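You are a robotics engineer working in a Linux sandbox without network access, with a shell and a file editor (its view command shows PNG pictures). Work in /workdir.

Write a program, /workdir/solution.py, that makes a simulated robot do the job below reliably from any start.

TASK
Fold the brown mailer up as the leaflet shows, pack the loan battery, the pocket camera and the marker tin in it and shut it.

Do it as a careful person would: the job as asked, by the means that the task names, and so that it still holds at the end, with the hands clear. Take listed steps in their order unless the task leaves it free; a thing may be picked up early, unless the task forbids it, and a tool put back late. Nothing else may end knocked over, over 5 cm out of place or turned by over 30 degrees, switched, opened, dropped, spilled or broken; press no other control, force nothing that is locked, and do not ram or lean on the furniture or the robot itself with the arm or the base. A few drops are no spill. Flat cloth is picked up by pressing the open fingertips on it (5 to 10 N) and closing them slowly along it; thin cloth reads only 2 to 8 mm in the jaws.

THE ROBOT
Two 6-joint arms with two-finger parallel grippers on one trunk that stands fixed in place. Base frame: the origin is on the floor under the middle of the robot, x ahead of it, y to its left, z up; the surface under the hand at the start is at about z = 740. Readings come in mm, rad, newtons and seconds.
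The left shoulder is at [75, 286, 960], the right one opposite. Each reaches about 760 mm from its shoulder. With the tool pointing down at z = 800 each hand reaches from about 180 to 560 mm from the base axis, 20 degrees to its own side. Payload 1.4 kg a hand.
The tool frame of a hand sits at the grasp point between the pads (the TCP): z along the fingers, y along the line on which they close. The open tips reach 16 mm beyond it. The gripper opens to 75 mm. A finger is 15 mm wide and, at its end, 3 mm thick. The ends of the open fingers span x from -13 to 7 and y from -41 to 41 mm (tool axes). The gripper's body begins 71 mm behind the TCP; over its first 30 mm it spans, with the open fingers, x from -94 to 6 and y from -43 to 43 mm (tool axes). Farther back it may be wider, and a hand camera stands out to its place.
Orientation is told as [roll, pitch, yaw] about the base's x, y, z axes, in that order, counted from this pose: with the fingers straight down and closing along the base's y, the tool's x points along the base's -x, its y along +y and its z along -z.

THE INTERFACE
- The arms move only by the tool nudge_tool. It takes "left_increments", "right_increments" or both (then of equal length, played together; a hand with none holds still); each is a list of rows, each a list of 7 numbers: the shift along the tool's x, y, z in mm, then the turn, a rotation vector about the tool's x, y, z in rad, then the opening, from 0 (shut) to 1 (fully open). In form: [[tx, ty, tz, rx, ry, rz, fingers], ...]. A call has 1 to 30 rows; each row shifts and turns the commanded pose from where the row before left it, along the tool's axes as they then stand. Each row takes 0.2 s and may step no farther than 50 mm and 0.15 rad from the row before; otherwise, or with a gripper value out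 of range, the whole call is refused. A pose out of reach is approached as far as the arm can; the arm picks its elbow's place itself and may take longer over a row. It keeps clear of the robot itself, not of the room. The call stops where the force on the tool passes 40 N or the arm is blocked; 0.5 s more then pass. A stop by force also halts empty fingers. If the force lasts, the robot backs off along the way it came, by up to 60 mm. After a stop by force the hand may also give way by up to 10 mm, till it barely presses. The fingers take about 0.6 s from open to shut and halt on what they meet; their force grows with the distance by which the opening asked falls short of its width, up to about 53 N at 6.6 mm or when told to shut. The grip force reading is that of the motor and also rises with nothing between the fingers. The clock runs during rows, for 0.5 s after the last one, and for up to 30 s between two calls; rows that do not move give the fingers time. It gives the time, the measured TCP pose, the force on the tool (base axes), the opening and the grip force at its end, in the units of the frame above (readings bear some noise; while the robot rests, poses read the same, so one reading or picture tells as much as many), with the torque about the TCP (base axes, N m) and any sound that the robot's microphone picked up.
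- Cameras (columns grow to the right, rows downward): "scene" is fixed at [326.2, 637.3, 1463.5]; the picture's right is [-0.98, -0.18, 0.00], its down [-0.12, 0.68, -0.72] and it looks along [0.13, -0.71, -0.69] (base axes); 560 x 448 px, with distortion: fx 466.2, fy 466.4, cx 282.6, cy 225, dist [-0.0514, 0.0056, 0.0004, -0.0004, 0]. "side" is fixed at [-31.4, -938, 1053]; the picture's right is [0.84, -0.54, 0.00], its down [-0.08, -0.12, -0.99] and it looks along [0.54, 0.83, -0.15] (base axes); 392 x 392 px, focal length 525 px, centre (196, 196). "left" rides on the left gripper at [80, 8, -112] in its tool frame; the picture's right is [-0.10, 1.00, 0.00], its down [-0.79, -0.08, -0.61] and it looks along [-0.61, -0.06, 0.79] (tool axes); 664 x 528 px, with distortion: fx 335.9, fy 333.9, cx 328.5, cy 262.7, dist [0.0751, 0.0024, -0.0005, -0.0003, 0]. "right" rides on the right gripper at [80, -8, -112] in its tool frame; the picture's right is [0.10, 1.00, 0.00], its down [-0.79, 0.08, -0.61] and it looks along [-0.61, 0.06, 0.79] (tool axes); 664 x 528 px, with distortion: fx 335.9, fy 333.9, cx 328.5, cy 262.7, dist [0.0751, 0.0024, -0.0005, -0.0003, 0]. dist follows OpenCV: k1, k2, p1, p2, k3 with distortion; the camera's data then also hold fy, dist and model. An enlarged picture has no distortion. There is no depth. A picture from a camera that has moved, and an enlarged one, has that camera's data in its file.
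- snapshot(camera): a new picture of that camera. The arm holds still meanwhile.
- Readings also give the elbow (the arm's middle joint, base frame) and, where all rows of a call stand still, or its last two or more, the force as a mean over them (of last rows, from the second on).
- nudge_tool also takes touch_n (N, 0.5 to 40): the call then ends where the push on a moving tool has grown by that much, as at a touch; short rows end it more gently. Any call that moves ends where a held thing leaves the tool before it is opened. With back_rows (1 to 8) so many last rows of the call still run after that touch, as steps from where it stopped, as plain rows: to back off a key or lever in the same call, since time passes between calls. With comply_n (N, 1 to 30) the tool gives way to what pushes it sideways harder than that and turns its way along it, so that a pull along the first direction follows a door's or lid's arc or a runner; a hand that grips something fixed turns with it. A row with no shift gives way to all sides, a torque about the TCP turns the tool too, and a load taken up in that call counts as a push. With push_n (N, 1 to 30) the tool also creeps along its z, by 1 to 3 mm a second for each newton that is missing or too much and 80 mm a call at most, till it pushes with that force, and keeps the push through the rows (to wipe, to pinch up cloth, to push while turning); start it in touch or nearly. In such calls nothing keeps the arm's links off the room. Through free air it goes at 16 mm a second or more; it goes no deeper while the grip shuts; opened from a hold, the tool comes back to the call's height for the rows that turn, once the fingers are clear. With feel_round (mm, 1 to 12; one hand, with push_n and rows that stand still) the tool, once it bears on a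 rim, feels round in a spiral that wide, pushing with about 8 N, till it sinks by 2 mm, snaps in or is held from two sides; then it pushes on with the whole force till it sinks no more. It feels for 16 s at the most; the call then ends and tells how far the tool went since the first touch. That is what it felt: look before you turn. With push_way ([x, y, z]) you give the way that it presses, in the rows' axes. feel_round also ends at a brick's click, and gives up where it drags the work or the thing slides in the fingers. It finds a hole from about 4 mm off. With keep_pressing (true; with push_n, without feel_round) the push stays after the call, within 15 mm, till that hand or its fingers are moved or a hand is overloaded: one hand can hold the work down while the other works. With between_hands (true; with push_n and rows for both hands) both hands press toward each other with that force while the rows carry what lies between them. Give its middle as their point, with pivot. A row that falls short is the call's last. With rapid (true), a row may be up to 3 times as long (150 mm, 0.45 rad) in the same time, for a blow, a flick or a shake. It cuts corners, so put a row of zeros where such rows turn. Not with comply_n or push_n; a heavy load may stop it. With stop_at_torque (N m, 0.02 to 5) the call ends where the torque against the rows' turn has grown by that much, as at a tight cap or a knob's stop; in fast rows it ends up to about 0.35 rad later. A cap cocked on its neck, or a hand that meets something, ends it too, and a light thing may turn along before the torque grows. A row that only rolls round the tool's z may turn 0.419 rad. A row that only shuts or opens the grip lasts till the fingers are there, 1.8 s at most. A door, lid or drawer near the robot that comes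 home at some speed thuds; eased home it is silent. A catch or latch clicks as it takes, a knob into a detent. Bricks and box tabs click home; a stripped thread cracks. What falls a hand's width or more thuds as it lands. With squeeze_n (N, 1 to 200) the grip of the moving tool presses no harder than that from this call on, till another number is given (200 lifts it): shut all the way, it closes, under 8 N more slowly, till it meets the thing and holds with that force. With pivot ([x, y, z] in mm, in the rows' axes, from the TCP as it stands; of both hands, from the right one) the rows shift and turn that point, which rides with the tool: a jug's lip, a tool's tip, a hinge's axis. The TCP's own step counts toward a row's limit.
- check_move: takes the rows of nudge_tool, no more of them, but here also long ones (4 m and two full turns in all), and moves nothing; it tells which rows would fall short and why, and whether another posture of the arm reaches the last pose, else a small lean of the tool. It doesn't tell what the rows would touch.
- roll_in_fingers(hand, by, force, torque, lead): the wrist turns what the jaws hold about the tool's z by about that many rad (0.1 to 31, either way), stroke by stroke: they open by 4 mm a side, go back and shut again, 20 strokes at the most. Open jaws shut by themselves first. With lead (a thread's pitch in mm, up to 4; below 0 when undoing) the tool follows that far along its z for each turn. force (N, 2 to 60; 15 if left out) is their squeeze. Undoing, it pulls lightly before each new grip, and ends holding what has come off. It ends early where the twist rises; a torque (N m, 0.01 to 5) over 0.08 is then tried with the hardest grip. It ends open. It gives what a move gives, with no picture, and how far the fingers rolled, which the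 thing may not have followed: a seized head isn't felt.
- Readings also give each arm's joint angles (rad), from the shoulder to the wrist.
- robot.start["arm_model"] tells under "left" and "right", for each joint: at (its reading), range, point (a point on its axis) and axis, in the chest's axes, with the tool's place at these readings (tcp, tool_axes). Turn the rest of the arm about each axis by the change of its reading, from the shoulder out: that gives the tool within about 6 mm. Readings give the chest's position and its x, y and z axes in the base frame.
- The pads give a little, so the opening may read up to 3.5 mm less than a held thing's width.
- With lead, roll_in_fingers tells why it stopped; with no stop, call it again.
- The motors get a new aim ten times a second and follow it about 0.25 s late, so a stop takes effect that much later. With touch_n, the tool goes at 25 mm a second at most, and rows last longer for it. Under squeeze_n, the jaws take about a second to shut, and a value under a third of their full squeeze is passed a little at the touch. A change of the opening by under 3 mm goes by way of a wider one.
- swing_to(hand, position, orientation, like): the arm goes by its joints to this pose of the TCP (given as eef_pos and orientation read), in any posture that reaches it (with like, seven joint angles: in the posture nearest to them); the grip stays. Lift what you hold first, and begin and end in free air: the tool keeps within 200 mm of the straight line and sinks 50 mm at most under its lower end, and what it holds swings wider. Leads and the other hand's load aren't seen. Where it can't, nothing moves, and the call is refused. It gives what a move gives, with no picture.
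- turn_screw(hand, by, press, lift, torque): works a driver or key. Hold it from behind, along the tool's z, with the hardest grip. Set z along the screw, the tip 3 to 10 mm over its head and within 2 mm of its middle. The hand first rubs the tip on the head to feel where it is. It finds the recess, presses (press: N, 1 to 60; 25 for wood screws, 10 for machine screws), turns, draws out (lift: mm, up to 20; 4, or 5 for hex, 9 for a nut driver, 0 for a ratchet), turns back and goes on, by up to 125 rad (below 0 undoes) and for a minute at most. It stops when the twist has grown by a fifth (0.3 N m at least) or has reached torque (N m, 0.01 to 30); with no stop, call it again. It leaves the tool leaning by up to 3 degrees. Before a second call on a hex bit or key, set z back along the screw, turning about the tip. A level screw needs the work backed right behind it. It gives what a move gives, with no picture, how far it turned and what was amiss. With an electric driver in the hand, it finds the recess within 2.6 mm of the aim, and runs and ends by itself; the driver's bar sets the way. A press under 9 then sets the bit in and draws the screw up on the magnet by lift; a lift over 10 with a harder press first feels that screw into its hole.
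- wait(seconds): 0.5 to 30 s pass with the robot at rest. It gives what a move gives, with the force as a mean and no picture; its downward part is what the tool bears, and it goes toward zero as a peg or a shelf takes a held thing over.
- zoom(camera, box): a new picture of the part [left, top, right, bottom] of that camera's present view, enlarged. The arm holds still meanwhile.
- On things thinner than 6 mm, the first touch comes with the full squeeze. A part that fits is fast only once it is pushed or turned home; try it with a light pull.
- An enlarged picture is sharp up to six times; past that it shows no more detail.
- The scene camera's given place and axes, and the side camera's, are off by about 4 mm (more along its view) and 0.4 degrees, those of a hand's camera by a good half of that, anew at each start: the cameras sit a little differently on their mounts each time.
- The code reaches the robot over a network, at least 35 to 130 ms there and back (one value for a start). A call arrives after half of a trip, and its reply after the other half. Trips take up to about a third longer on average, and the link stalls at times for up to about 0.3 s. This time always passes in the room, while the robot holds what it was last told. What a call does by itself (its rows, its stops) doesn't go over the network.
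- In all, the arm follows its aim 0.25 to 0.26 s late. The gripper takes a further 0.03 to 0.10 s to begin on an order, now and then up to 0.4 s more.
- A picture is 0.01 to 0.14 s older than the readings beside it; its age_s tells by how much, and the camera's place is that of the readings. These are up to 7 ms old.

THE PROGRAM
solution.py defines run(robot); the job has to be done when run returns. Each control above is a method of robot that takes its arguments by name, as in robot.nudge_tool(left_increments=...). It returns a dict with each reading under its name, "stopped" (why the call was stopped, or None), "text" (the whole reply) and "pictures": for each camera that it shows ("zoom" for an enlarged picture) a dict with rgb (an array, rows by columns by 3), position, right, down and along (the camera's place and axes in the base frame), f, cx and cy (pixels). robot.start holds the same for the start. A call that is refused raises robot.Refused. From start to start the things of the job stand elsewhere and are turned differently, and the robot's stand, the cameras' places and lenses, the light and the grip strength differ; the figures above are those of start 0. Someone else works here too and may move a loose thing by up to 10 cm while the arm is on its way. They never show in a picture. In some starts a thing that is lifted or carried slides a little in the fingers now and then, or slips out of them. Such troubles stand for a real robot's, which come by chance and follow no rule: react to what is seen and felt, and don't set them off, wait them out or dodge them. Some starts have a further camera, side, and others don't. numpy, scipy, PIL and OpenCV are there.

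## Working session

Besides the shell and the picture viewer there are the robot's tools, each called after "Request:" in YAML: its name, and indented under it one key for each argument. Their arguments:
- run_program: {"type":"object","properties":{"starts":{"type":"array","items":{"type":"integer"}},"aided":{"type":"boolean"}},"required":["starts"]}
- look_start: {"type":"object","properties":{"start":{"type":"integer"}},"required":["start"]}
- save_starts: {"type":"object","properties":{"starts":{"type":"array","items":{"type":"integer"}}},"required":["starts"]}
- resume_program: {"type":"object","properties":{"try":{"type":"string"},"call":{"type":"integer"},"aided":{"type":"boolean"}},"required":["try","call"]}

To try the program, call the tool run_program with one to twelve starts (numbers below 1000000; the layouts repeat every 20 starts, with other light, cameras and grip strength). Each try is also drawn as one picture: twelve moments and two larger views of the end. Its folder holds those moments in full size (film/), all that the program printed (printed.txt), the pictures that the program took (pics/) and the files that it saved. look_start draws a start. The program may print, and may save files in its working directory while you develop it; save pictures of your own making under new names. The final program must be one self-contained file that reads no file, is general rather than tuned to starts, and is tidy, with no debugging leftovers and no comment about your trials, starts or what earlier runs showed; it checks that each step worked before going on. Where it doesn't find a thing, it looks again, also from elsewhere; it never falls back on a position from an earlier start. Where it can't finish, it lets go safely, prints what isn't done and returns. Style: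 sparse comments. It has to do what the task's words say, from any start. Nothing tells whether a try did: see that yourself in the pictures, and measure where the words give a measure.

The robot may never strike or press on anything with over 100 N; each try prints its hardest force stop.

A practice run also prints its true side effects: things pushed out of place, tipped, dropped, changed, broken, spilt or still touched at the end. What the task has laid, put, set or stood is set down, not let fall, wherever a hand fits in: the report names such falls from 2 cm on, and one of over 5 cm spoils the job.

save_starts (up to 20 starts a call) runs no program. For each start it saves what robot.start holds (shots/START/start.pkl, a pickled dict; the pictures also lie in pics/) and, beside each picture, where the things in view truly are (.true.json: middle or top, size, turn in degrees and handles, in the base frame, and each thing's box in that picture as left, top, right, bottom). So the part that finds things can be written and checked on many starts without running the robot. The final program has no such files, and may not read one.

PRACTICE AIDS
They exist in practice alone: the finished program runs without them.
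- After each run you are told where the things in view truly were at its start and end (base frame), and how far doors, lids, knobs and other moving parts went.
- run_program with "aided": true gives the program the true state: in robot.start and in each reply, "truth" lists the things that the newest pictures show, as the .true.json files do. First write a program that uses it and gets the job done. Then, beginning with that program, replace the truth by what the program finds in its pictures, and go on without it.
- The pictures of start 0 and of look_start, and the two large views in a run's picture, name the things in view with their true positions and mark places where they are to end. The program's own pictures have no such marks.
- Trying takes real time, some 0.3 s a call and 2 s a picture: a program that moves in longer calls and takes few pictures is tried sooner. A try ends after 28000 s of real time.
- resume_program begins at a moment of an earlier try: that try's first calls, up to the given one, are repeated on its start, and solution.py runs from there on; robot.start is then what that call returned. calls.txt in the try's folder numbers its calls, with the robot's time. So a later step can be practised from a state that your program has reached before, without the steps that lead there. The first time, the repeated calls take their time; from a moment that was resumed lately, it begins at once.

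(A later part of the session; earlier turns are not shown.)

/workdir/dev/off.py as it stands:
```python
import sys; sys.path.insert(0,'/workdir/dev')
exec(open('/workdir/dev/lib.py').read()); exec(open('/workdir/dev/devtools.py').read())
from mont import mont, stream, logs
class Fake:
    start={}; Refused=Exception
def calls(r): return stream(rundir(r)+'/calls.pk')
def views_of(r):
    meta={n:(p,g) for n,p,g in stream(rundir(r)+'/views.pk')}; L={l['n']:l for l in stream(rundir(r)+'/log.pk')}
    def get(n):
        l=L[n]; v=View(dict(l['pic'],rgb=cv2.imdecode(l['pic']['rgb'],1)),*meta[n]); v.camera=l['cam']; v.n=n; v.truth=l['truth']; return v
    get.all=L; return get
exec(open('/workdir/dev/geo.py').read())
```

```bash
cd /workdir; for s in 4 6 7 8 15; do echo == $s; grep -v "FOUND\|MISSED\|support\|SHORT" runs/058_start$s/notes.txt | sed -n '/CK prepared/,$p' | cut -c1-180 | head -22; done; for s in 1 2 18; do echo == $s; grep -v "FOUND\|MISSED\|support\|SHORT" runs/058_start$s/notes.txt | sed -n '/CK prepared/,$p' | cut -c1-180 | head -75; done
```

```text
== 4
CK prepared 177 t 295.9
   178 prepared:   | 2,3,0 tilt 0
   178 STEP start the front and back creases
   178 STEP lift a side flap
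   181 hold -1 [ 0.7  2.4 -1.4]
  189 SEE  | moved 2,3,0 | err -1.0,-1.1,0.9  0.1s t=319 
   189 STEP lift a side flap
  197 SEE  | moved 1,1,-1 | err -1.3,-1.4,0.9  0.1s t=335 
   202 pinched 1.2:  o+=4 t+=30 i+=10 | 1,1,-1 tilt 0
   206 lifted:  t+=29 | 1,-5,-2 tilt 22
   210 propped:  o+=6 t+=23 i+=7 w-=10 | 36,0,-5 tilt 11
   211 settle right False 61.7
While trying to start the front and back creases: stopped in row 3 (right hand): the arm was blocked; the commanded pose is now the measured one
   HEARD 213 thud
   215 settle right True 11.2
   218 settle left True 3.6
   223 searched 0 62
  223 SEE  | moved -9,-158,-160 | err -147.0,12.8,179.9  1.1s t=377 TRACKBAD
   223 STEP start the front and back creases
   223 realign 164 158
   227 settle right True 245.4
   228 settle right True 245.0
== 6
CK prepared 134 t 207.6
   135 prepared:   | 0,1,0 tilt 0
   135 STEP start the front and back creases
   135 STEP lift a side flap
   138 hold 1 [-1.   0.4 -0.6]
  146 SEE  | moved 0,1,0 | err -0.4,0.3,-0.4  0.1s t=231 
   151 pinched 1.1:  o-=2 t-=34 i-=9 | -2,-0,0 tilt 0
   155 lifted:  o-=4 t-=32 i-=7 | -3,-5,1 tilt 21
   159 propped:  w+=7 t-=23 i-=3 | -38,3,5 tilt 11
   160 settle left False 90.0
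While trying to start the front and back creases: stopped in row 5 (left hand): the force on the tool passed its limit at 40 N (the readings are from after the stop); the commanded
   164 settle left True 2.8
   167 settle right True 3.0
   HEARD 169 thud
   172 searched 0 82
  172 SEE  | moved 219,-201,-108 | err -51.0,-106.2,127.6  1.1s t=273 TRACKBAD
   172 STEP start the front and back creases
   172 realign 301 106
   176 settle left True 100.8
   177 settle left True 101.3
   178 settle left True 101.3
   179 settle left True 102.9
== 7
CK prepared 116 t 185.9
   117 prepared:   | -0,-0,1 tilt 0
   117 STEP start the front and back creases
   117 STEP lift a side flap
   120 hold -1 [ 1.2 -1.9 -2.4]
  128 SEE  | moved -0,-0,1 | err 0.5,0.9,-1.0  0.1s t=209 
   128 STEP lift a side flap
  136 SEE  | moved -1,-1,1 | err 0.4,0.6,-1.1  0.1s t=226 
   141 pinched 1.3:  o+=3 t+=33 i+=8 | -0,-1,1 tilt 0
   145 lifted:  i+=7 | 3,-2,-1 tilt 21
   149 propped:  o+=9 t+=24 i+=4 w-=3 | 37,3,-3 tilt 10
   150 settle right False 100.5
While trying to start the front and back creases: stopped in row 5 (right hand): the arm was blocked; the commanded pose is now the measured one
   154 settle right True 25.6
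   158 settle left True 4.8
   HEARD 159 thud
   159 settle right True 4.3
   163 searched 0 110
  163 SEE  | moved -97,-329,-105 | err -204.7,-115.5,49.9  1.0s t=270 TRACKBAD
   163 STEP start the front and back creases
   163 realign 339 105
   168 settle right True 475.9
== 8
CK prepared 106 t 165.3
   107 prepared:   | 0,0,0 tilt 0
   107 STEP start the front and back creases
   107 STEP lift a side flap
   110 hold -1 [ 2.5  0.6 -2.4]
  118 SEE  | moved -1,-1,0 | err 0.5,0.8,-0.0  0.1s t=188 
   123 pinched 1.1:  o+=3 t+=33 i+=8 | 1,-1,0 tilt 0
   127 lifted:  i+=6 | 1,-5,-1 tilt 21
   131 propped:  o+=10 t+=24 i+=3 w-=3 | 38,2,-3 tilt 11
   132 settle right False 48.0
   133 settle right False 37.9
While trying to start the front and back creases: stopped in row 2 (right hand): the arm was blocked; the commanded pose is now the measured one
   HEARD 135 thud
   137 settle right True 11.4
   140 settle left True 3.7
   145 searched 0 29
  145 SEE  | moved 72,-189,-116 | err -91.9,27.3,141.0  1.1s t=231 TRACKBAD
   145 STEP start the front and back creases
   145 realign 201 114
   150 settle right True 131.5
   151 settle right True 131.8
   152 settle right True 131.7
== 15
CK prepared 132 t 218.9
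   133 prepared:   | 1,1,0 tilt 0
   133 STEP start the front and back creases
   133 STEP lift a side flap
   136 hold -1 [ 0.8  0.3 -2. ]
  144 SEE  | moved 1,1,0 | err -0.9,-0.0,0.1  0.1s t=242 
   144 STEP lift a side flap
  152 SEE  | moved 1,0,-0 | err -1.6,-0.8,-0.1  0.1s t=259 
   152 STEP lift a side flap
  160 SEE  | moved 2,1,0 | err -1.3,-0.2,0.1  0.1s t=275 
   160 STEP lift a side flap
  168 SEE o+=4 | moved 1,0,-0 | err -1.7,-0.7,-0.1 o+:-4 0.1s t=292 
   168 STEP lift a side flap
  176 SEE o+=6 | moved 2,1,0 | err -1.7,-0.2,0.0 o+:-6 0.1s t=309 
   176 STEP lift a side flap
  184 SEE  | moved 2,0,-0 | err -1.8,-0.9,-0.1 o+:-7 0.1s t=325 
   184 STEP lift a side flap
  192 SEE o+=8 | moved 1,1,0 | err -0.5,-0.4,0.1 o+:-8 0.1s t=342 TRACKBAD
   192 STEP lift a side flap
  200 SEE  | moved 0,0,0 | err -0.4,-0.9,-0.0  0.1s t=359 
   205 pinched 1.0:  o+=4 t+=32 i+=8 | 1,1,0 tilt 0
   209 lifted:  o+=10 t+=28 i+=5 | 6,-2,-2 tilt 21
== 1
CK prepared 107 t 171.4
   108 prepared:   | 1,1,0 tilt 0
   108 STEP start the front and back creases
   108 STEP lift a side flap
   111 hold -1 [ 2.2  1.1 -4.2]
  119 SEE  | moved 1,1,0 | err 1.6,1.9,0.2  0.1s t=195 
   124 pinched 1.2:  t+=34 i+=10 | -1,-2,-0 tilt 0
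   128 lifted:  o+=4 t+=32 i+=7 | 0,-7,-1 tilt 21
   132 propped:  B=2 o+=1 t+=22 i+=3 o-=-2 w-=4 | 5,-5,-0 tilt 15
   135 hold 1 [ 3.1 -0.9 -1.4]
   138 front over:  F=76 B=7 lid=4 o-=1 w-=6 | 5,-38,-1 tilt 75
   141 settle right False 6.9
   144 hold 1 [ 3.1  2.3 -1.6]
   146 back over:  F=33 B=50 lid=1 w-=39 | 9,-8,3 tilt 0
   155 searched 38 175
  155 SEE  | moved 9,-5,3 | err 60.7,29.7,-6.7 t+:+16 1.1s t=268 TRACKBAD
   155 STEP raise the back wall
   158 hold 1 [ 1.4 -2.7  0.1]
   163 back over:   | -2,-1,1 tilt 0
  169 SEE B=21 | moved -2,-1,1 | err 0.7,0.2,-0.7 t+:-5 0.1s t=321 
   169 STEP raise the back wall
   175 back over:  lid=15 be+=-7 be-=-6 w-=20 | -1,-0,1 tilt 0
  181 SEE B=87 lid=1 be+=-1 | moved -1,-1,1 | err 0.4,0.9,0.1 t+:-4 0.1s t=371 
   181 STEP straighten the wing
   186 pinched 1.2:  be-=-1 | -0,0,-0 tilt 0
  191 SEE w-=-1 | moved -0,0,-0 | err 0.2,0.0,-0.1 t+:-4 0.1s t=386 
   191 STEP raise the front wall
   196 front over:  F=143 fe+=-6 fe-=-4 | -0,1,0 tilt 0
  201 SEE F=87 B=85 fe+=-1 fe-=-1 | moved 0,3,-1 | err 0.2,-0.7,-0.2  0.1s t=428 
   201 STEP fold the left front ear
   206 front ear- over:  F=132 fe-=9 o-=-6 t-=4 | 2,20,-7 tilt 1
  212 SEE F=87 fe-=4 | moved 2,20,-7 | err 0.7,-0.3,-0.5 t+:-4 0.1s t=455 
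   212 STEP fold the left front ear
   217 front ear- over:  F=129 fe-=13 o-=-8 i-=2 | 2,21,-8 tilt 2
  223 SEE F=87 fe-=6 | moved 2,21,-8 | err 1.0,1.2,-0.0 t+:-3 0.1s t=483 
   223 STEP fold the left front ear
   223 realign 42 10
   231 pinched 1.1:  t+=34 i+=10 | -7,1,0 tilt 0
  239 SEE t+=22 i+=3 | moved -11,8,-1 | err -0.4,-0.3,-0.7  0.1s t=509 
   242 hold 1 [ 1.  -2.6 -0.5]
   247 front ear- over:  F=128 fe-=14 | 0,21,-6 tilt 2
  253 SEE F=87 B=83 fe-=7 | moved 0,22,-6 | err 1.1,-1.3,-1.3  0.1s t=541 
FAILED could not fold the left front ear ensure<fold_front_and_ears<fold_and_pack<job<guarded
END t 541.2 calls 253 cpu 11
== 2
CK prepared 109 t 171.6
   110 prepared:   | 1,1,0 tilt 0
   110 STEP start the front and back creases
   110 STEP lift a side flap
   113 hold -1 [ 0.5 -1.4 -3.8]
  121 SEE  | moved 1,1,0 | err -1.2,1.0,-0.2  0.1s t=195 
   121 STEP lift a side flap
  129 SEE  | moved 1,-1,0 | err -1.0,0.3,-0.1  0.1s t=212 
   129 STEP lift a side flap
  137 SEE  | moved 1,-0,0 | err -1.6,0.9,-0.2  0.1s t=229 
   137 STEP lift a side flap
  145 SEE  | moved 2,-1,0 | err -1.0,0.9,-0.1  0.1s t=246 
   150 pinched 1.3:  o+=2 t+=30 i+=13 | 1,-1,0 tilt 0
   154 lifted:  t+=27 i+=10 | 1,-5,-2 tilt 21
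   158 propped:  fe+=3 o+=7 t+=21 i+=7 o-=-3 t-=2 w-=2 | 26,12,-5 tilt 9
   161 hold 1 [ 3.9 -0.8 -0.5]
   164 front over:  F=79 B=6 lid=3 fe+=-2 o-=0 w-=19 | 28,-29,-13 tilt 81
   169 hold 1 [ 3.4 -1.  -1.9]
   171 back over:  F=34 i-=4 w-=8 | 38,8,-15 tilt 0
   180 searched 15 263
  180 SEE B=2 | moved 39,4,-17 | err -33.0,9.6,12.7 F:-31 B:+65 o+:-6 t+:-4 t-:-6 1.1s t=317 TRACKBAD
   180 STEP start the front and back creases
   180 realign 35 16
   188 pinched 1.2:  B=5 o+=5 t+=28 i+=12 | 2,3,-1 tilt 1
  196 SEE t+=21 i+=7 | moved 4,4,-1 | err -0.3,-0.8,-0.9  0.1s t=345 
   201 pinched 1.3:  B=0 o+=3 t+=29 i+=13 | 1,2,-0 tilt 0
   205 lifted:  lid=0 o+=8 t+=23 i+=8 o-=2 | 4,4,-2 tilt 22
   209 propped:  fe+=2 o+=7 o-=-2 w-=10 | 4,6,1 tilt 16
   212 hold 1 [ 4.2  5.  -1.1]
   214 back over:  B=55 lid=-2 o-=0 w-=37 | 7,-2,4 tilt 0
  223 SEE t+=21 | moved 7,3,4 | err -1.5,-2.4,-0.9 F:-25 t+:+24 0.2s t=391 TRACKBAD
   223 STEP start the front and back creases
   228 pinched 0.7:  B=24 t+=27 i+=10 | 11,-9,5 tilt 5
   232 lifted:  t+=22 i+=8 w-=19 | 13,-15,3 tilt 18
   236 propped:  B=28 lid=0 | 15,-12,6 tilt 3
   239 hold 1 [ 2.3 -0.7 -1.9]
   241 back over:  B=40 lid=10 w-=36 | 19,-17,8 tilt 0
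   250 searched 14 280
  250 SEE  | moved 18,-12,8 | err -16.3,21.4,-2.2 F:-8 t+:+4 0.9s t=438 TRACKBAD
   250 STEP raise the back wall
   250 realign 29 10
   258 pinched 1.2:  B=24 t+=26 i+=11 | 11,-9,5 tilt 5
   266 searched 21 334
  266 SEE t+=21 i+=7 | moved 20,-9,5 | err -11.8,28.9,-3.3  0.7s t=466 TRACKBAD
   269 hold 1 [ 0.6 -0.2  0.6]
   274 back over:  o+=-0 | -0,-4,0 tilt 0
  280 SEE lid=-0 | moved -0,-4,0 | err -0.0,1.3,-0.2 o+:+7 0.1s t=518 
   280 STEP raise the back wall
   280 realign 23 5
   288 pinched 1.3:  o+=5 t+=27 i+=12 | 8,-2,4 tilt 4
   296 searched 24 252
  296 SEE o+=7 t+=21 i+=7 | moved 19,-4,3 | err -27.1,-3.7,-1.2 t-:+3 0.8s t=543 TRACKBAD
   299 hold 1 [ 2.9 -0.9  0.4]
   305 back over:  lid=15 be+=-7 o+=-0 be-=-6 w-=19 | -1,-4,1 tilt 0
  311 SEE B=88 lid=2 be+=-1 | moved -1,-5,1 | err -0.5,1.9,-0.8 o+:+7 0.1s t=599 
   311 STEP straighten the wing
   311 realign 27 3
   319 pinched 1.2:  t+=30 i+=14 | -4,-3,-0 tilt 0
  327 SEE o+=2 t+=21 i+=7 | moved -7,-1,-0 | err -0.4,0.2,-0.3  0.1s t=624 
   332 pinched 1.2:  be-=-1 w-=21 | 0,3,-1 tilt 0
   338 searched 231 23
  338 SEE w-=19 | moved -25,-29,-24 | err 0.1,0.5,-0.9 t+:-4 0.8s t=639 
   338 STEP straighten the wing
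   338 realign 44 25
   346 pinched 1.3:  o+=0 t+=30 i+=14 | -2,2,-0 tilt 0
  354 SEE o+=2 t+=21 i+=7 | moved -7,-0,1 | err -0.0,-1.4,-0.5  0.1s t=668 
   359 pinched 1.3:  w-=20 | 1,3,-1 tilt 0
   365 searched 227 30
  365 SEE w-=19 | moved -24,-28,-23 | err -0.3,0.8,-1.1  0.9s t=683 
   365 STEP raise the front wall
   365 realign 42 23
   373 pinched 1.5:  o+=0 t+=30 i+=14 | -4,2,0 tilt 0
  381 SEE o+=2 t+=21 i+=7 | moved -7,2,1 | err 0.1,-1.1,-0.7  0.1s t=712 
   384 hold 1 [1.2 0.7 0.4]
   389 front over:  F=142 fe+=-4 o+=-0 fe-=-3 | -1,2,1 tilt 0
== 18
CK prepared 106 t 170.3
   107 prepared:   | 1,-0,-0 tilt 0
   107 STEP start the front and back creases
   107 STEP lift a side flap
   110 hold 1 [ 3.  -0.7 -3.8]
  118 SEE  | moved 1,-0,-0 | err -0.7,0.6,0.4  0.1s t=194 
   118 STEP lift a side flap
  126 SEE  | moved 1,-1,-0 | err 0.4,-0.9,-0.1  0.1s t=210 
   131 pinched 1.2:  o-=4 t-=30 i-=10 | -0,1,0 tilt 0
   135 lifted:  i-=8 | -2,-2,2 tilt 22
   139 propped:  t+=4 w+=12 o-=6 t-=24 i-=6 | -27,8,6 tilt 11
   142 hold -1 [ 3.8 -0.7  0. ]
   145 front over:  F=76 B=7 lid=3 w+=22 o-=2 | -23,-29,7 tilt 76
   150 hold -1 [-0.1 -0.  -0.4]
   152 back over:  F=34 B=15 lid=-1 t+=3 i+=9 w+=34 o-=4 | -28,8,8 tilt 0
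   161 searched 41 233
  161 SEE t-=23 | moved -29,9,8 | err 13.8,-10.8,-5.5 F:+29 B:+20 t+:-12 o-:-4 t-:-17 1.0s t=280 TRACKBAD
   161 STEP start the front and back creases
   161 realign 22 7
   169 pinched 1.1:  B=17 t-=31 i-=9 | -5,-5,-3 tilt 4
   177 searched 39 259
  177 SEE t-=24 i-=5 | moved -6,-3,-3 | err 11.6,18.3,0.7 t+:+3 o-:-3 t-:-4 0.7s t=306 TRACKBAD
   182 pinched 1.2:  t-=30 i-=10 | -7,-8,-4 tilt 3
   186 lifted:  o+=2 w+=25 o-=6 t-=26 i-=6 | -8,-9,-1 tilt 19
   190 propped:  B=23 w+=36 fe-=2 o-=4 t-=24 | -11,-10,-4 tilt 4
   193 hold -1 [-0.7 -2.8 -0.3]
   195 back over:  B=46 lid=4 w+=43 | -14,-14,-6 tilt 0
   204 searched 24 229
  204 SEE  | moved -14,-11,-6 | err 2.1,12.2,3.6 F:+24 t-:+3 1.0s t=353 TRACKBAD
   204 STEP raise the back wall
   204 realign 24 9
   212 pinched 1.2:  B=20 t+=15 i+=30 w+=34 | -1,-7,3 tilt 3
   220 searched 18 292
  220 SEE t+=5 i+=13 | moved 0,-10,2 | err 2.1,20.6,3.1 t+:-6 0.7s t=380 TRACKBAD
   223 hold -1 [-1.5 -3.3 -0.3]
   228 back over:  o-=-0 | -0,-3,0 tilt 0
  234 SEE B=15 lid=-1 | moved -0,-3,0 | err -1.6,1.0,0.1  0.1s t=432 
   234 STEP raise the back wall
   240 back over:  lid=19 be+=-6 o+=-0 be-=-7 | 1,2,1 tilt 0
  246 SEE B=88 lid=6 be-=-1 | moved 1,2,1 | err -2.2,-0.7,0.0 B:+5 lid:-6 0.1s t=481 
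   253 hover tin 1.0 [1.7 0.4 0. ]
   256 width tin 44.5
   257 width tin 44.5
   258 put tin [ 0.4 -0.1 -1.5]
   264 STEP straighten the wing
   264 realign 30 3
   272 pinched 1.3:  t-=33 i-=12 | 4,3,-0 tilt 0
  280 SEE o-=2 t-=23 i-=5 | moved 5,4,0 | err -2.3,0.1,-0.2 lid:-6 0.1s t=539 
   285 pinched 0.9:  B=83 be+=-1 | -5,-4,-1 tilt 0
  291 SEE w+=11 | moved 3,-22,9 | err -2.7,-0.0,0.2 lid:-5 w+:-4 t-:+3 0.1s t=555 
   291 STEP raise the front wall
   291 realign 19 10
   299 pinched 1.1:  o-=-0 t-=32 i-=12 | 5,1,-0 tilt 0
  307 SEE o-=2 t-=23 i-=5 | moved 7,3,-1 | err -1.6,-1.2,0.5 lid:-6 w+:-4 0.1s t=581 
   310 hold -1 [ 2.  -3.  -0.8]
   315 front over:  F=88 o-=-0 | -1,24,9 tilt 0
   320 searched 148 20
  320 SEE F=54 | moved -1,27,10 | err -2.2,0.6,0.5 B:+4 lid:-5 0.6s t=627 
   320 STEP raise the front wall
   320 realign 30 10
   328 pinched 1.2:  t-=32 i-=12 | 5,1,-0 tilt 0
  336 SEE o-=2 t-=23 i-=5 | moved 8,3,0 | err -1.4,0.3,0.2 lid:-5 w+:-3 0.1s t=653 
   339 hold -1 [-1.3 -3.5 -0.6]
   344 front over:  F=143 fe+=-4 fe-=-6 o-=-0 | 2,1,-0 tilt 0
  349 SEE F=87 fe+=-1 fe-=-1 | moved 1,3,1 | err -2.2,-0.5,-0.1 B:+4 lid:-5 w+:-4 0.1s t=698 
   349 STEP fold the right front ear
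   354 front ear+ over:  F=135 fe+=4 o+=-3 | -0,22,8 tilt 1
  360 SEE F=87 fe+=1 | moved -0,22,8 | err -2.8,-0.2,0.4 B:+4 lid:-5 w+:-3 0.1s t=725 
   360 STEP fold the right front ear
   360 realign 27 10
   368 pinched 1.1:  t-=32 i-=12 | 6,-0,-0 tilt 0
  376 SEE o+=1 o-=2 t-=23 i-=5 | moved 7,5,0 | err -1.4,-0.4,0.4 lid:-5 w+:-3 0.1s t=750 
   379 hold -1 [ 0.5 -1.6 -0.7]
   384 front ear+ over:  F=134 fe+=5 o+=-4 | -1,20,8 tilt 1
  390 SEE F=87 fe+=3 o-=-0 | moved -1,21,8 | err -2.8,-0.7,0.2 B:+4 lid:-5 fe+:+4 w+:-3 be-:-3 0.1s t=782 
```

```bash
cd /workdir/dev; python3 mont.py 58s0:163,167 58s1:128,132,138,146,163,196,206 3 1500
```

```text
9
```

View /workdir/pics/m.png

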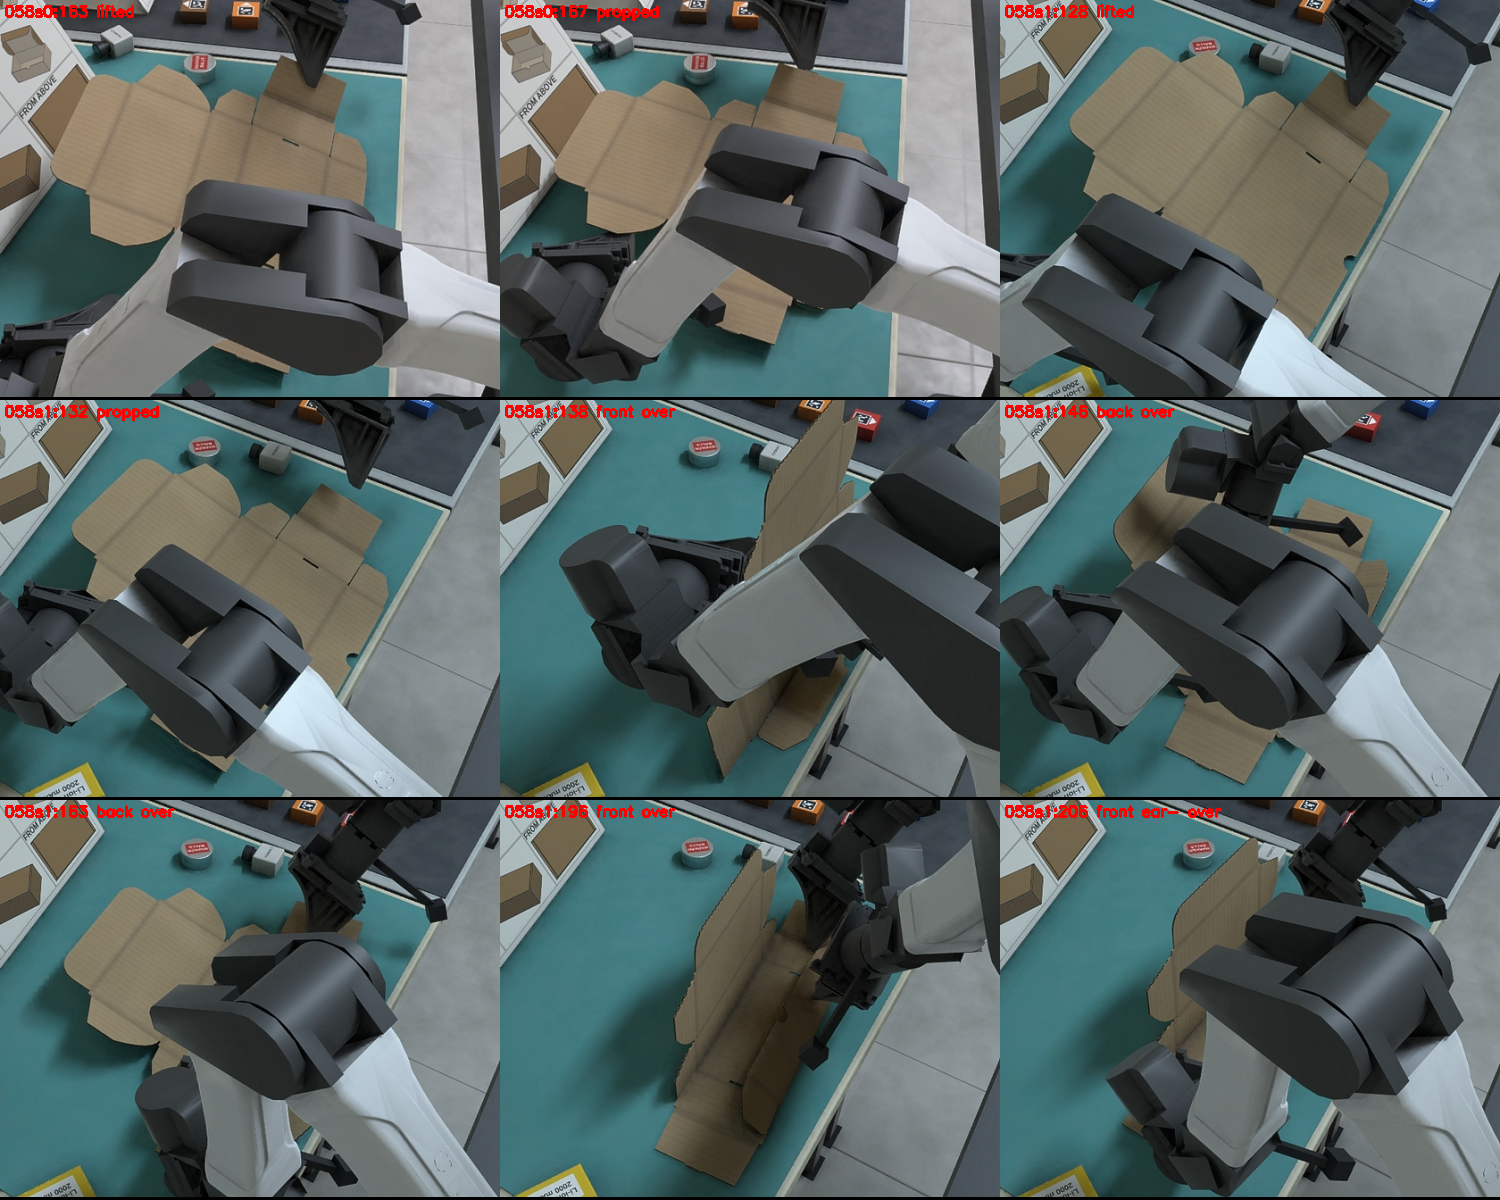

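```bash
cd /workdir/dev; cat pr.py; python3 pr.py 58s0 158 169; python3 pr.py 58s1 124 133; python3 pr.py 58s1 200 208; ls old; grep -n "def prop_up" -A16 old/i_fold.py; cat dry.py
```

```text
exec(open('/workdir/dev/off.py').read())
r=sys.argv[1]; a,b=map(int,sys.argv[2:4])
for n,k,args,rep in calls(r):
    if a<=n<=b and 'time' in rep and k not in('snapshot','zoom'):
        print(n,k[:5],{x[0]:len(y) for x,y in args.items() if 'incr' in x},*[f"{h[0]}: {np.array(rep[h+'_eef_pos']).round()} F{np.array(rep[h+'_contact_force']).round()} w{rep[h+'_grip_width']}" for h in HANDS],(rep['stopped'] or '')[:60])
158 nudge {'r': 6} l: [423.  37. 745.] F[-2.  2. 14.] w0.0 r: [ 390. -172.  777.] F[1. 0. 0.] w1.1 
160 nudge {'l': 12} l: [547. 178. 798.] F[-3. -1.  1.] w0.0 r: [ 390. -172.  777.] F[0. 0. 1.] w1.1 
161 nudge {'l': 3} l: [549. 176. 775.] F[-3. -1.  2.] w0.0 r: [ 390. -172.  777.] F[ 0. -1.  1.] w1.1 
162 nudge {'r': 10} l: [549. 177. 775.] F[0. 0. 1.] w0.0 r: [ 370. -173.  822.] F[ 2. -1. -1.] w1.1 
164 nudge {'l': 8} l: [560.  97. 778.] F[2. 7. 1.] w0.0 r: [ 371. -185.  816.] F[ 1. -4. -0.] w1.1 
165 nudge {'r': 6} l: [561.  95. 776.] F[1. 5. 0.] w0.0 r: [ 386. -188.  787.] F[-1. -6.  2.] w1.1 
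166 nudge {'r': 7} l: [558.  82. 773.] F[ 0. -0. -0.] w0.0 r: [ 381. -207.  823.] F[-0.  1. -0.] w52.0 
168 nudge {'r': 20} l: [558.  82. 773.] F[1. 1. 1.] w0.0 r: [340.  50. 815.] F[-1.  2.  8.] w1.0 
169 nudge {'r': 3} l: [558.  83. 774.] F[0. 0. 0.] w0.0 r: [346.  57. 823.] F[ 0.  2. -0.] w0.9 stopped in row 3 (right hand): the arm was blocked; the comm
125 nudge {'l': 12} l: [547. 183. 808.] F[ 2.  1. -1.] w0.0 r: [ 412. -176.  782.] F[-0. -1.  0.] w1.2 
126 nudge {'l': 3} l: [546. 184. 784.] F[-0.  1.  2.] w0.0 r: [ 412. -176.  782.] F[-0.  0. -0.] w1.2 
127 nudge {'r': 10} l: [546. 184. 784.] F[-0.  0.  1.] w0.0 r: [ 390. -178.  825.] F[ 1. -1. -1.] w1.2 
129 nudge {'l': 8} l: [556. 103. 793.] F[2. 5. 1.] w0.0 r: [ 388. -190.  817.] F[-1. -5. -1.] w1.2 
130 nudge {'r': 6} l: [555.  90. 790.] F[ 0.  0. -1.] w0.0 r: [ 406. -181.  794.] F[-2. -0.  1.] w1.2 
131 nudge {'r': 7} l: [555.  89. 790.] F[1. 0. 0.] w0.0 r: [ 403. -209.  827.] F[ 0. -0. -1.] w52.2 
133 nudge {'r': 20} l: [555.  89. 790.] F[ 0.  0. -0.] w0.0 r: [333.   6. 768.] F[-1.  0.  1.] w0.1 
202 nudge {'l': 8} l: [306. 164. 799.] F[ 0. -0.  1.] w11.9 r: [ 410. -147.  754.] F[-2. -1. 17.] w0.0 
203 nudge {'l': 2} l: [304. 164. 779.] F[-0. -1.  1.] w0.0 r: [ 410. -147.  754.] F[-1.  0. 17.] w0.0 
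204 nudge {'l': 4} l: [307. 119. 772.] F[0. 1. 1.] w0.0 r: [ 410. -147.  754.] F[-1.  0. 17.] w0.0 
205 nudge {'l': 23} l: [365.  84. 775.] F[-1.  4.  2.] w0.0 r: [ 411. -148.  754.] F[-1. -2. 17.] w0.0 
207 wait {} l: [364.  83. 775.] F[-1.  4.  4.] w0.0 r: [ 411. -148.  754.] F[-1. -1. 16.] w0.0 
208 nudge {'l': 9} l: [365. 112. 775.] F[-1.  0. -1.] w0.0 r: [ 411. -148.  754.] F[ 0. -1. 17.] w0.0 
a_kin.py
b_model.py
c_vision.py
d_rig.py
devtools.py
dry.py
e_setup.py
f_track.py
g_bench.py
h_items.py
i_fold.py
j_shut.py
k_job.py
p1.py
23:def prop_up(bench, s):
24-    """One hand tilts the blank by its raised flap, so that the other can slip its fingers under the lid."""
25-    rig, hand = bench.rig, HAND[s]
26-    pinch = bench.tip(s, (174, 0, 27), (90, 45, -90))
27-
28-    def tilted(angle, lift):
29-        return shifted(about(apply(pinch, TIP), bench.place[:3, 0] * np.radians(angle)) @ pinch, lift * UP)
30-    bench.bring(s, pinch @ pose(p=[0, 0, -35]), 0.8, 10)
31-    bench.go(s, pinch, step=12)
32-    rig.play({hand: [(pinch, 0.0, FREE)] * 5}, squeeze_n=50)
33-    show(bench, 'pinched %.1f' % rig.width(hand))
34-    bench.bring(-s, bench.tip(-s, (150, 150, 32), LID_ATTITUDE), 0.0, 25, 60)
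35-    bench.go(s, tilted(22, 50), step=6, turn=0.04)
36-    show(bench, 'lifted')
37-    bench.go(-s, bench.tip(-s, (55, 155, 32), LID_ATTITUDE), step=12)
38-    bench.go(s, tilted(10, 12), step=6, turn=0.04)
39-    bench.go(s, 0.7, tilted(10, 12) @ pose(p=[0, 0, -45]), step=12)
"""python3 dry.py xc yc yaw lim [draw calls]: runs the folding without the robot and lists tight clearances"""
import sys; exec(open("/workdir/dev/off.py").read())
DRY=True; LOG=[]; LIM=6; LOW=np.full((200,260),999.); QUIET=False; SKIP=('table',)
def play(self,paths,**o):
    n=max(map(len,paths.values())); b=BENCH[0]; worst={}; line=sys._getframe(1); names=[]
    while line: names.append(line.f_code.co_name); line=line.f_back
    for i in range(n):
        for h,p in paths.items(): self[h].row(*p[min(i,len(p)-1)]); self[h].q=self[h].aim
        if i%2==0 or i==n-1:
            hands={h:(self[h].target,self[h].grip) for h in HANDS}
            for h in paths:
                Q=apply(inv(b.place),cloud(h,*hands[h])[0]); Q=Q[(Q[:,2]<90)&(abs(Q[:,0])<640)&(abs(Q[:,1])<490)]
                np.minimum.at(LOW,(np.int32(Q[:,1]/5+100),np.int32(Q[:,0]/5+130)),Q[:,2])
            for k,(d,w) in clear(hands,b.place,b.angles,getattr(b,'edge',None),LIM).items():
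                if w=='tip' or (k[0] not in [h[0] for h in paths] and k!='arms'): continue
                if QUIET and not any(x in k for x in QUIET): continue
                if d<worst.get(k,(99,))[0]: worst[k]=(d,f'{w}@{i}')
    LOG.append((hands,b.place,dict(b.angles)))
    if worst: print(len(LOG)-1,'<'.join(x for x in names[:5] if x not in('move','go','run','<module>','<lambda>','ensure','_inspect')),n,ctext(worst))
    self.rows=getattr(self,'rows',0)+n+3; self.clicks+=1
def wait(self,s): self.rows+=s*5
Rig.settle=lambda s,h:None; Rig.play=play; Rig.wait=wait; Rig.width=lambda s,h:max(1.5,75*s[h].grip)
def drybench(xc,yc,yaw=-90):
    st=pickle.load(open('/workdir/shots/7/start.pkl','rb')); Fake.start=st; rig=Rig(Fake()); b=Bench(rig,planar(xc,yc,np.radians(yaw))); b.edge=xc-(150 if xc<410 else 100)
    for h in HANDS: rig[h].aim=rig[h].q=rig[h].solve(parked(h))[0]; rig[h].command=parked(h)
    return b
if __name__=='__main__':
    b=drybench(*map(float,sys.argv[1:4])); LIM=float(sys.argv[4])
    if LIM<0: LIM=-LIM; QUIET=('reach','shelf','leaflet','arms')
    sd=int(os.environ.get('S',1)); b.inspect(); fold_back(b,sd); b.home=planar(max(405,min(b.place[0,3],417)),b.place[1,3],-np.pi/2); b.edge=b.place[0,3]-(150 if b.place[0,3]<410 else 100); b.angles['top'+MARK[-sd]]=21
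    straighten_wing(b,sd); fold_front_and_ears(b,sd); b.angles.update(front=88,back=88); fold_sides(b,sd); np.save('low.npy',LOW); b.inspect(); shut(b,sd)
    print(len(LOG),'calls',b.rig.rows*.2,'s')
    if len(sys.argv)>5: sheet([draw(*LOG[i],label=str(i),size=360,span=560) for i in eval(sys.argv[5])],4)
```

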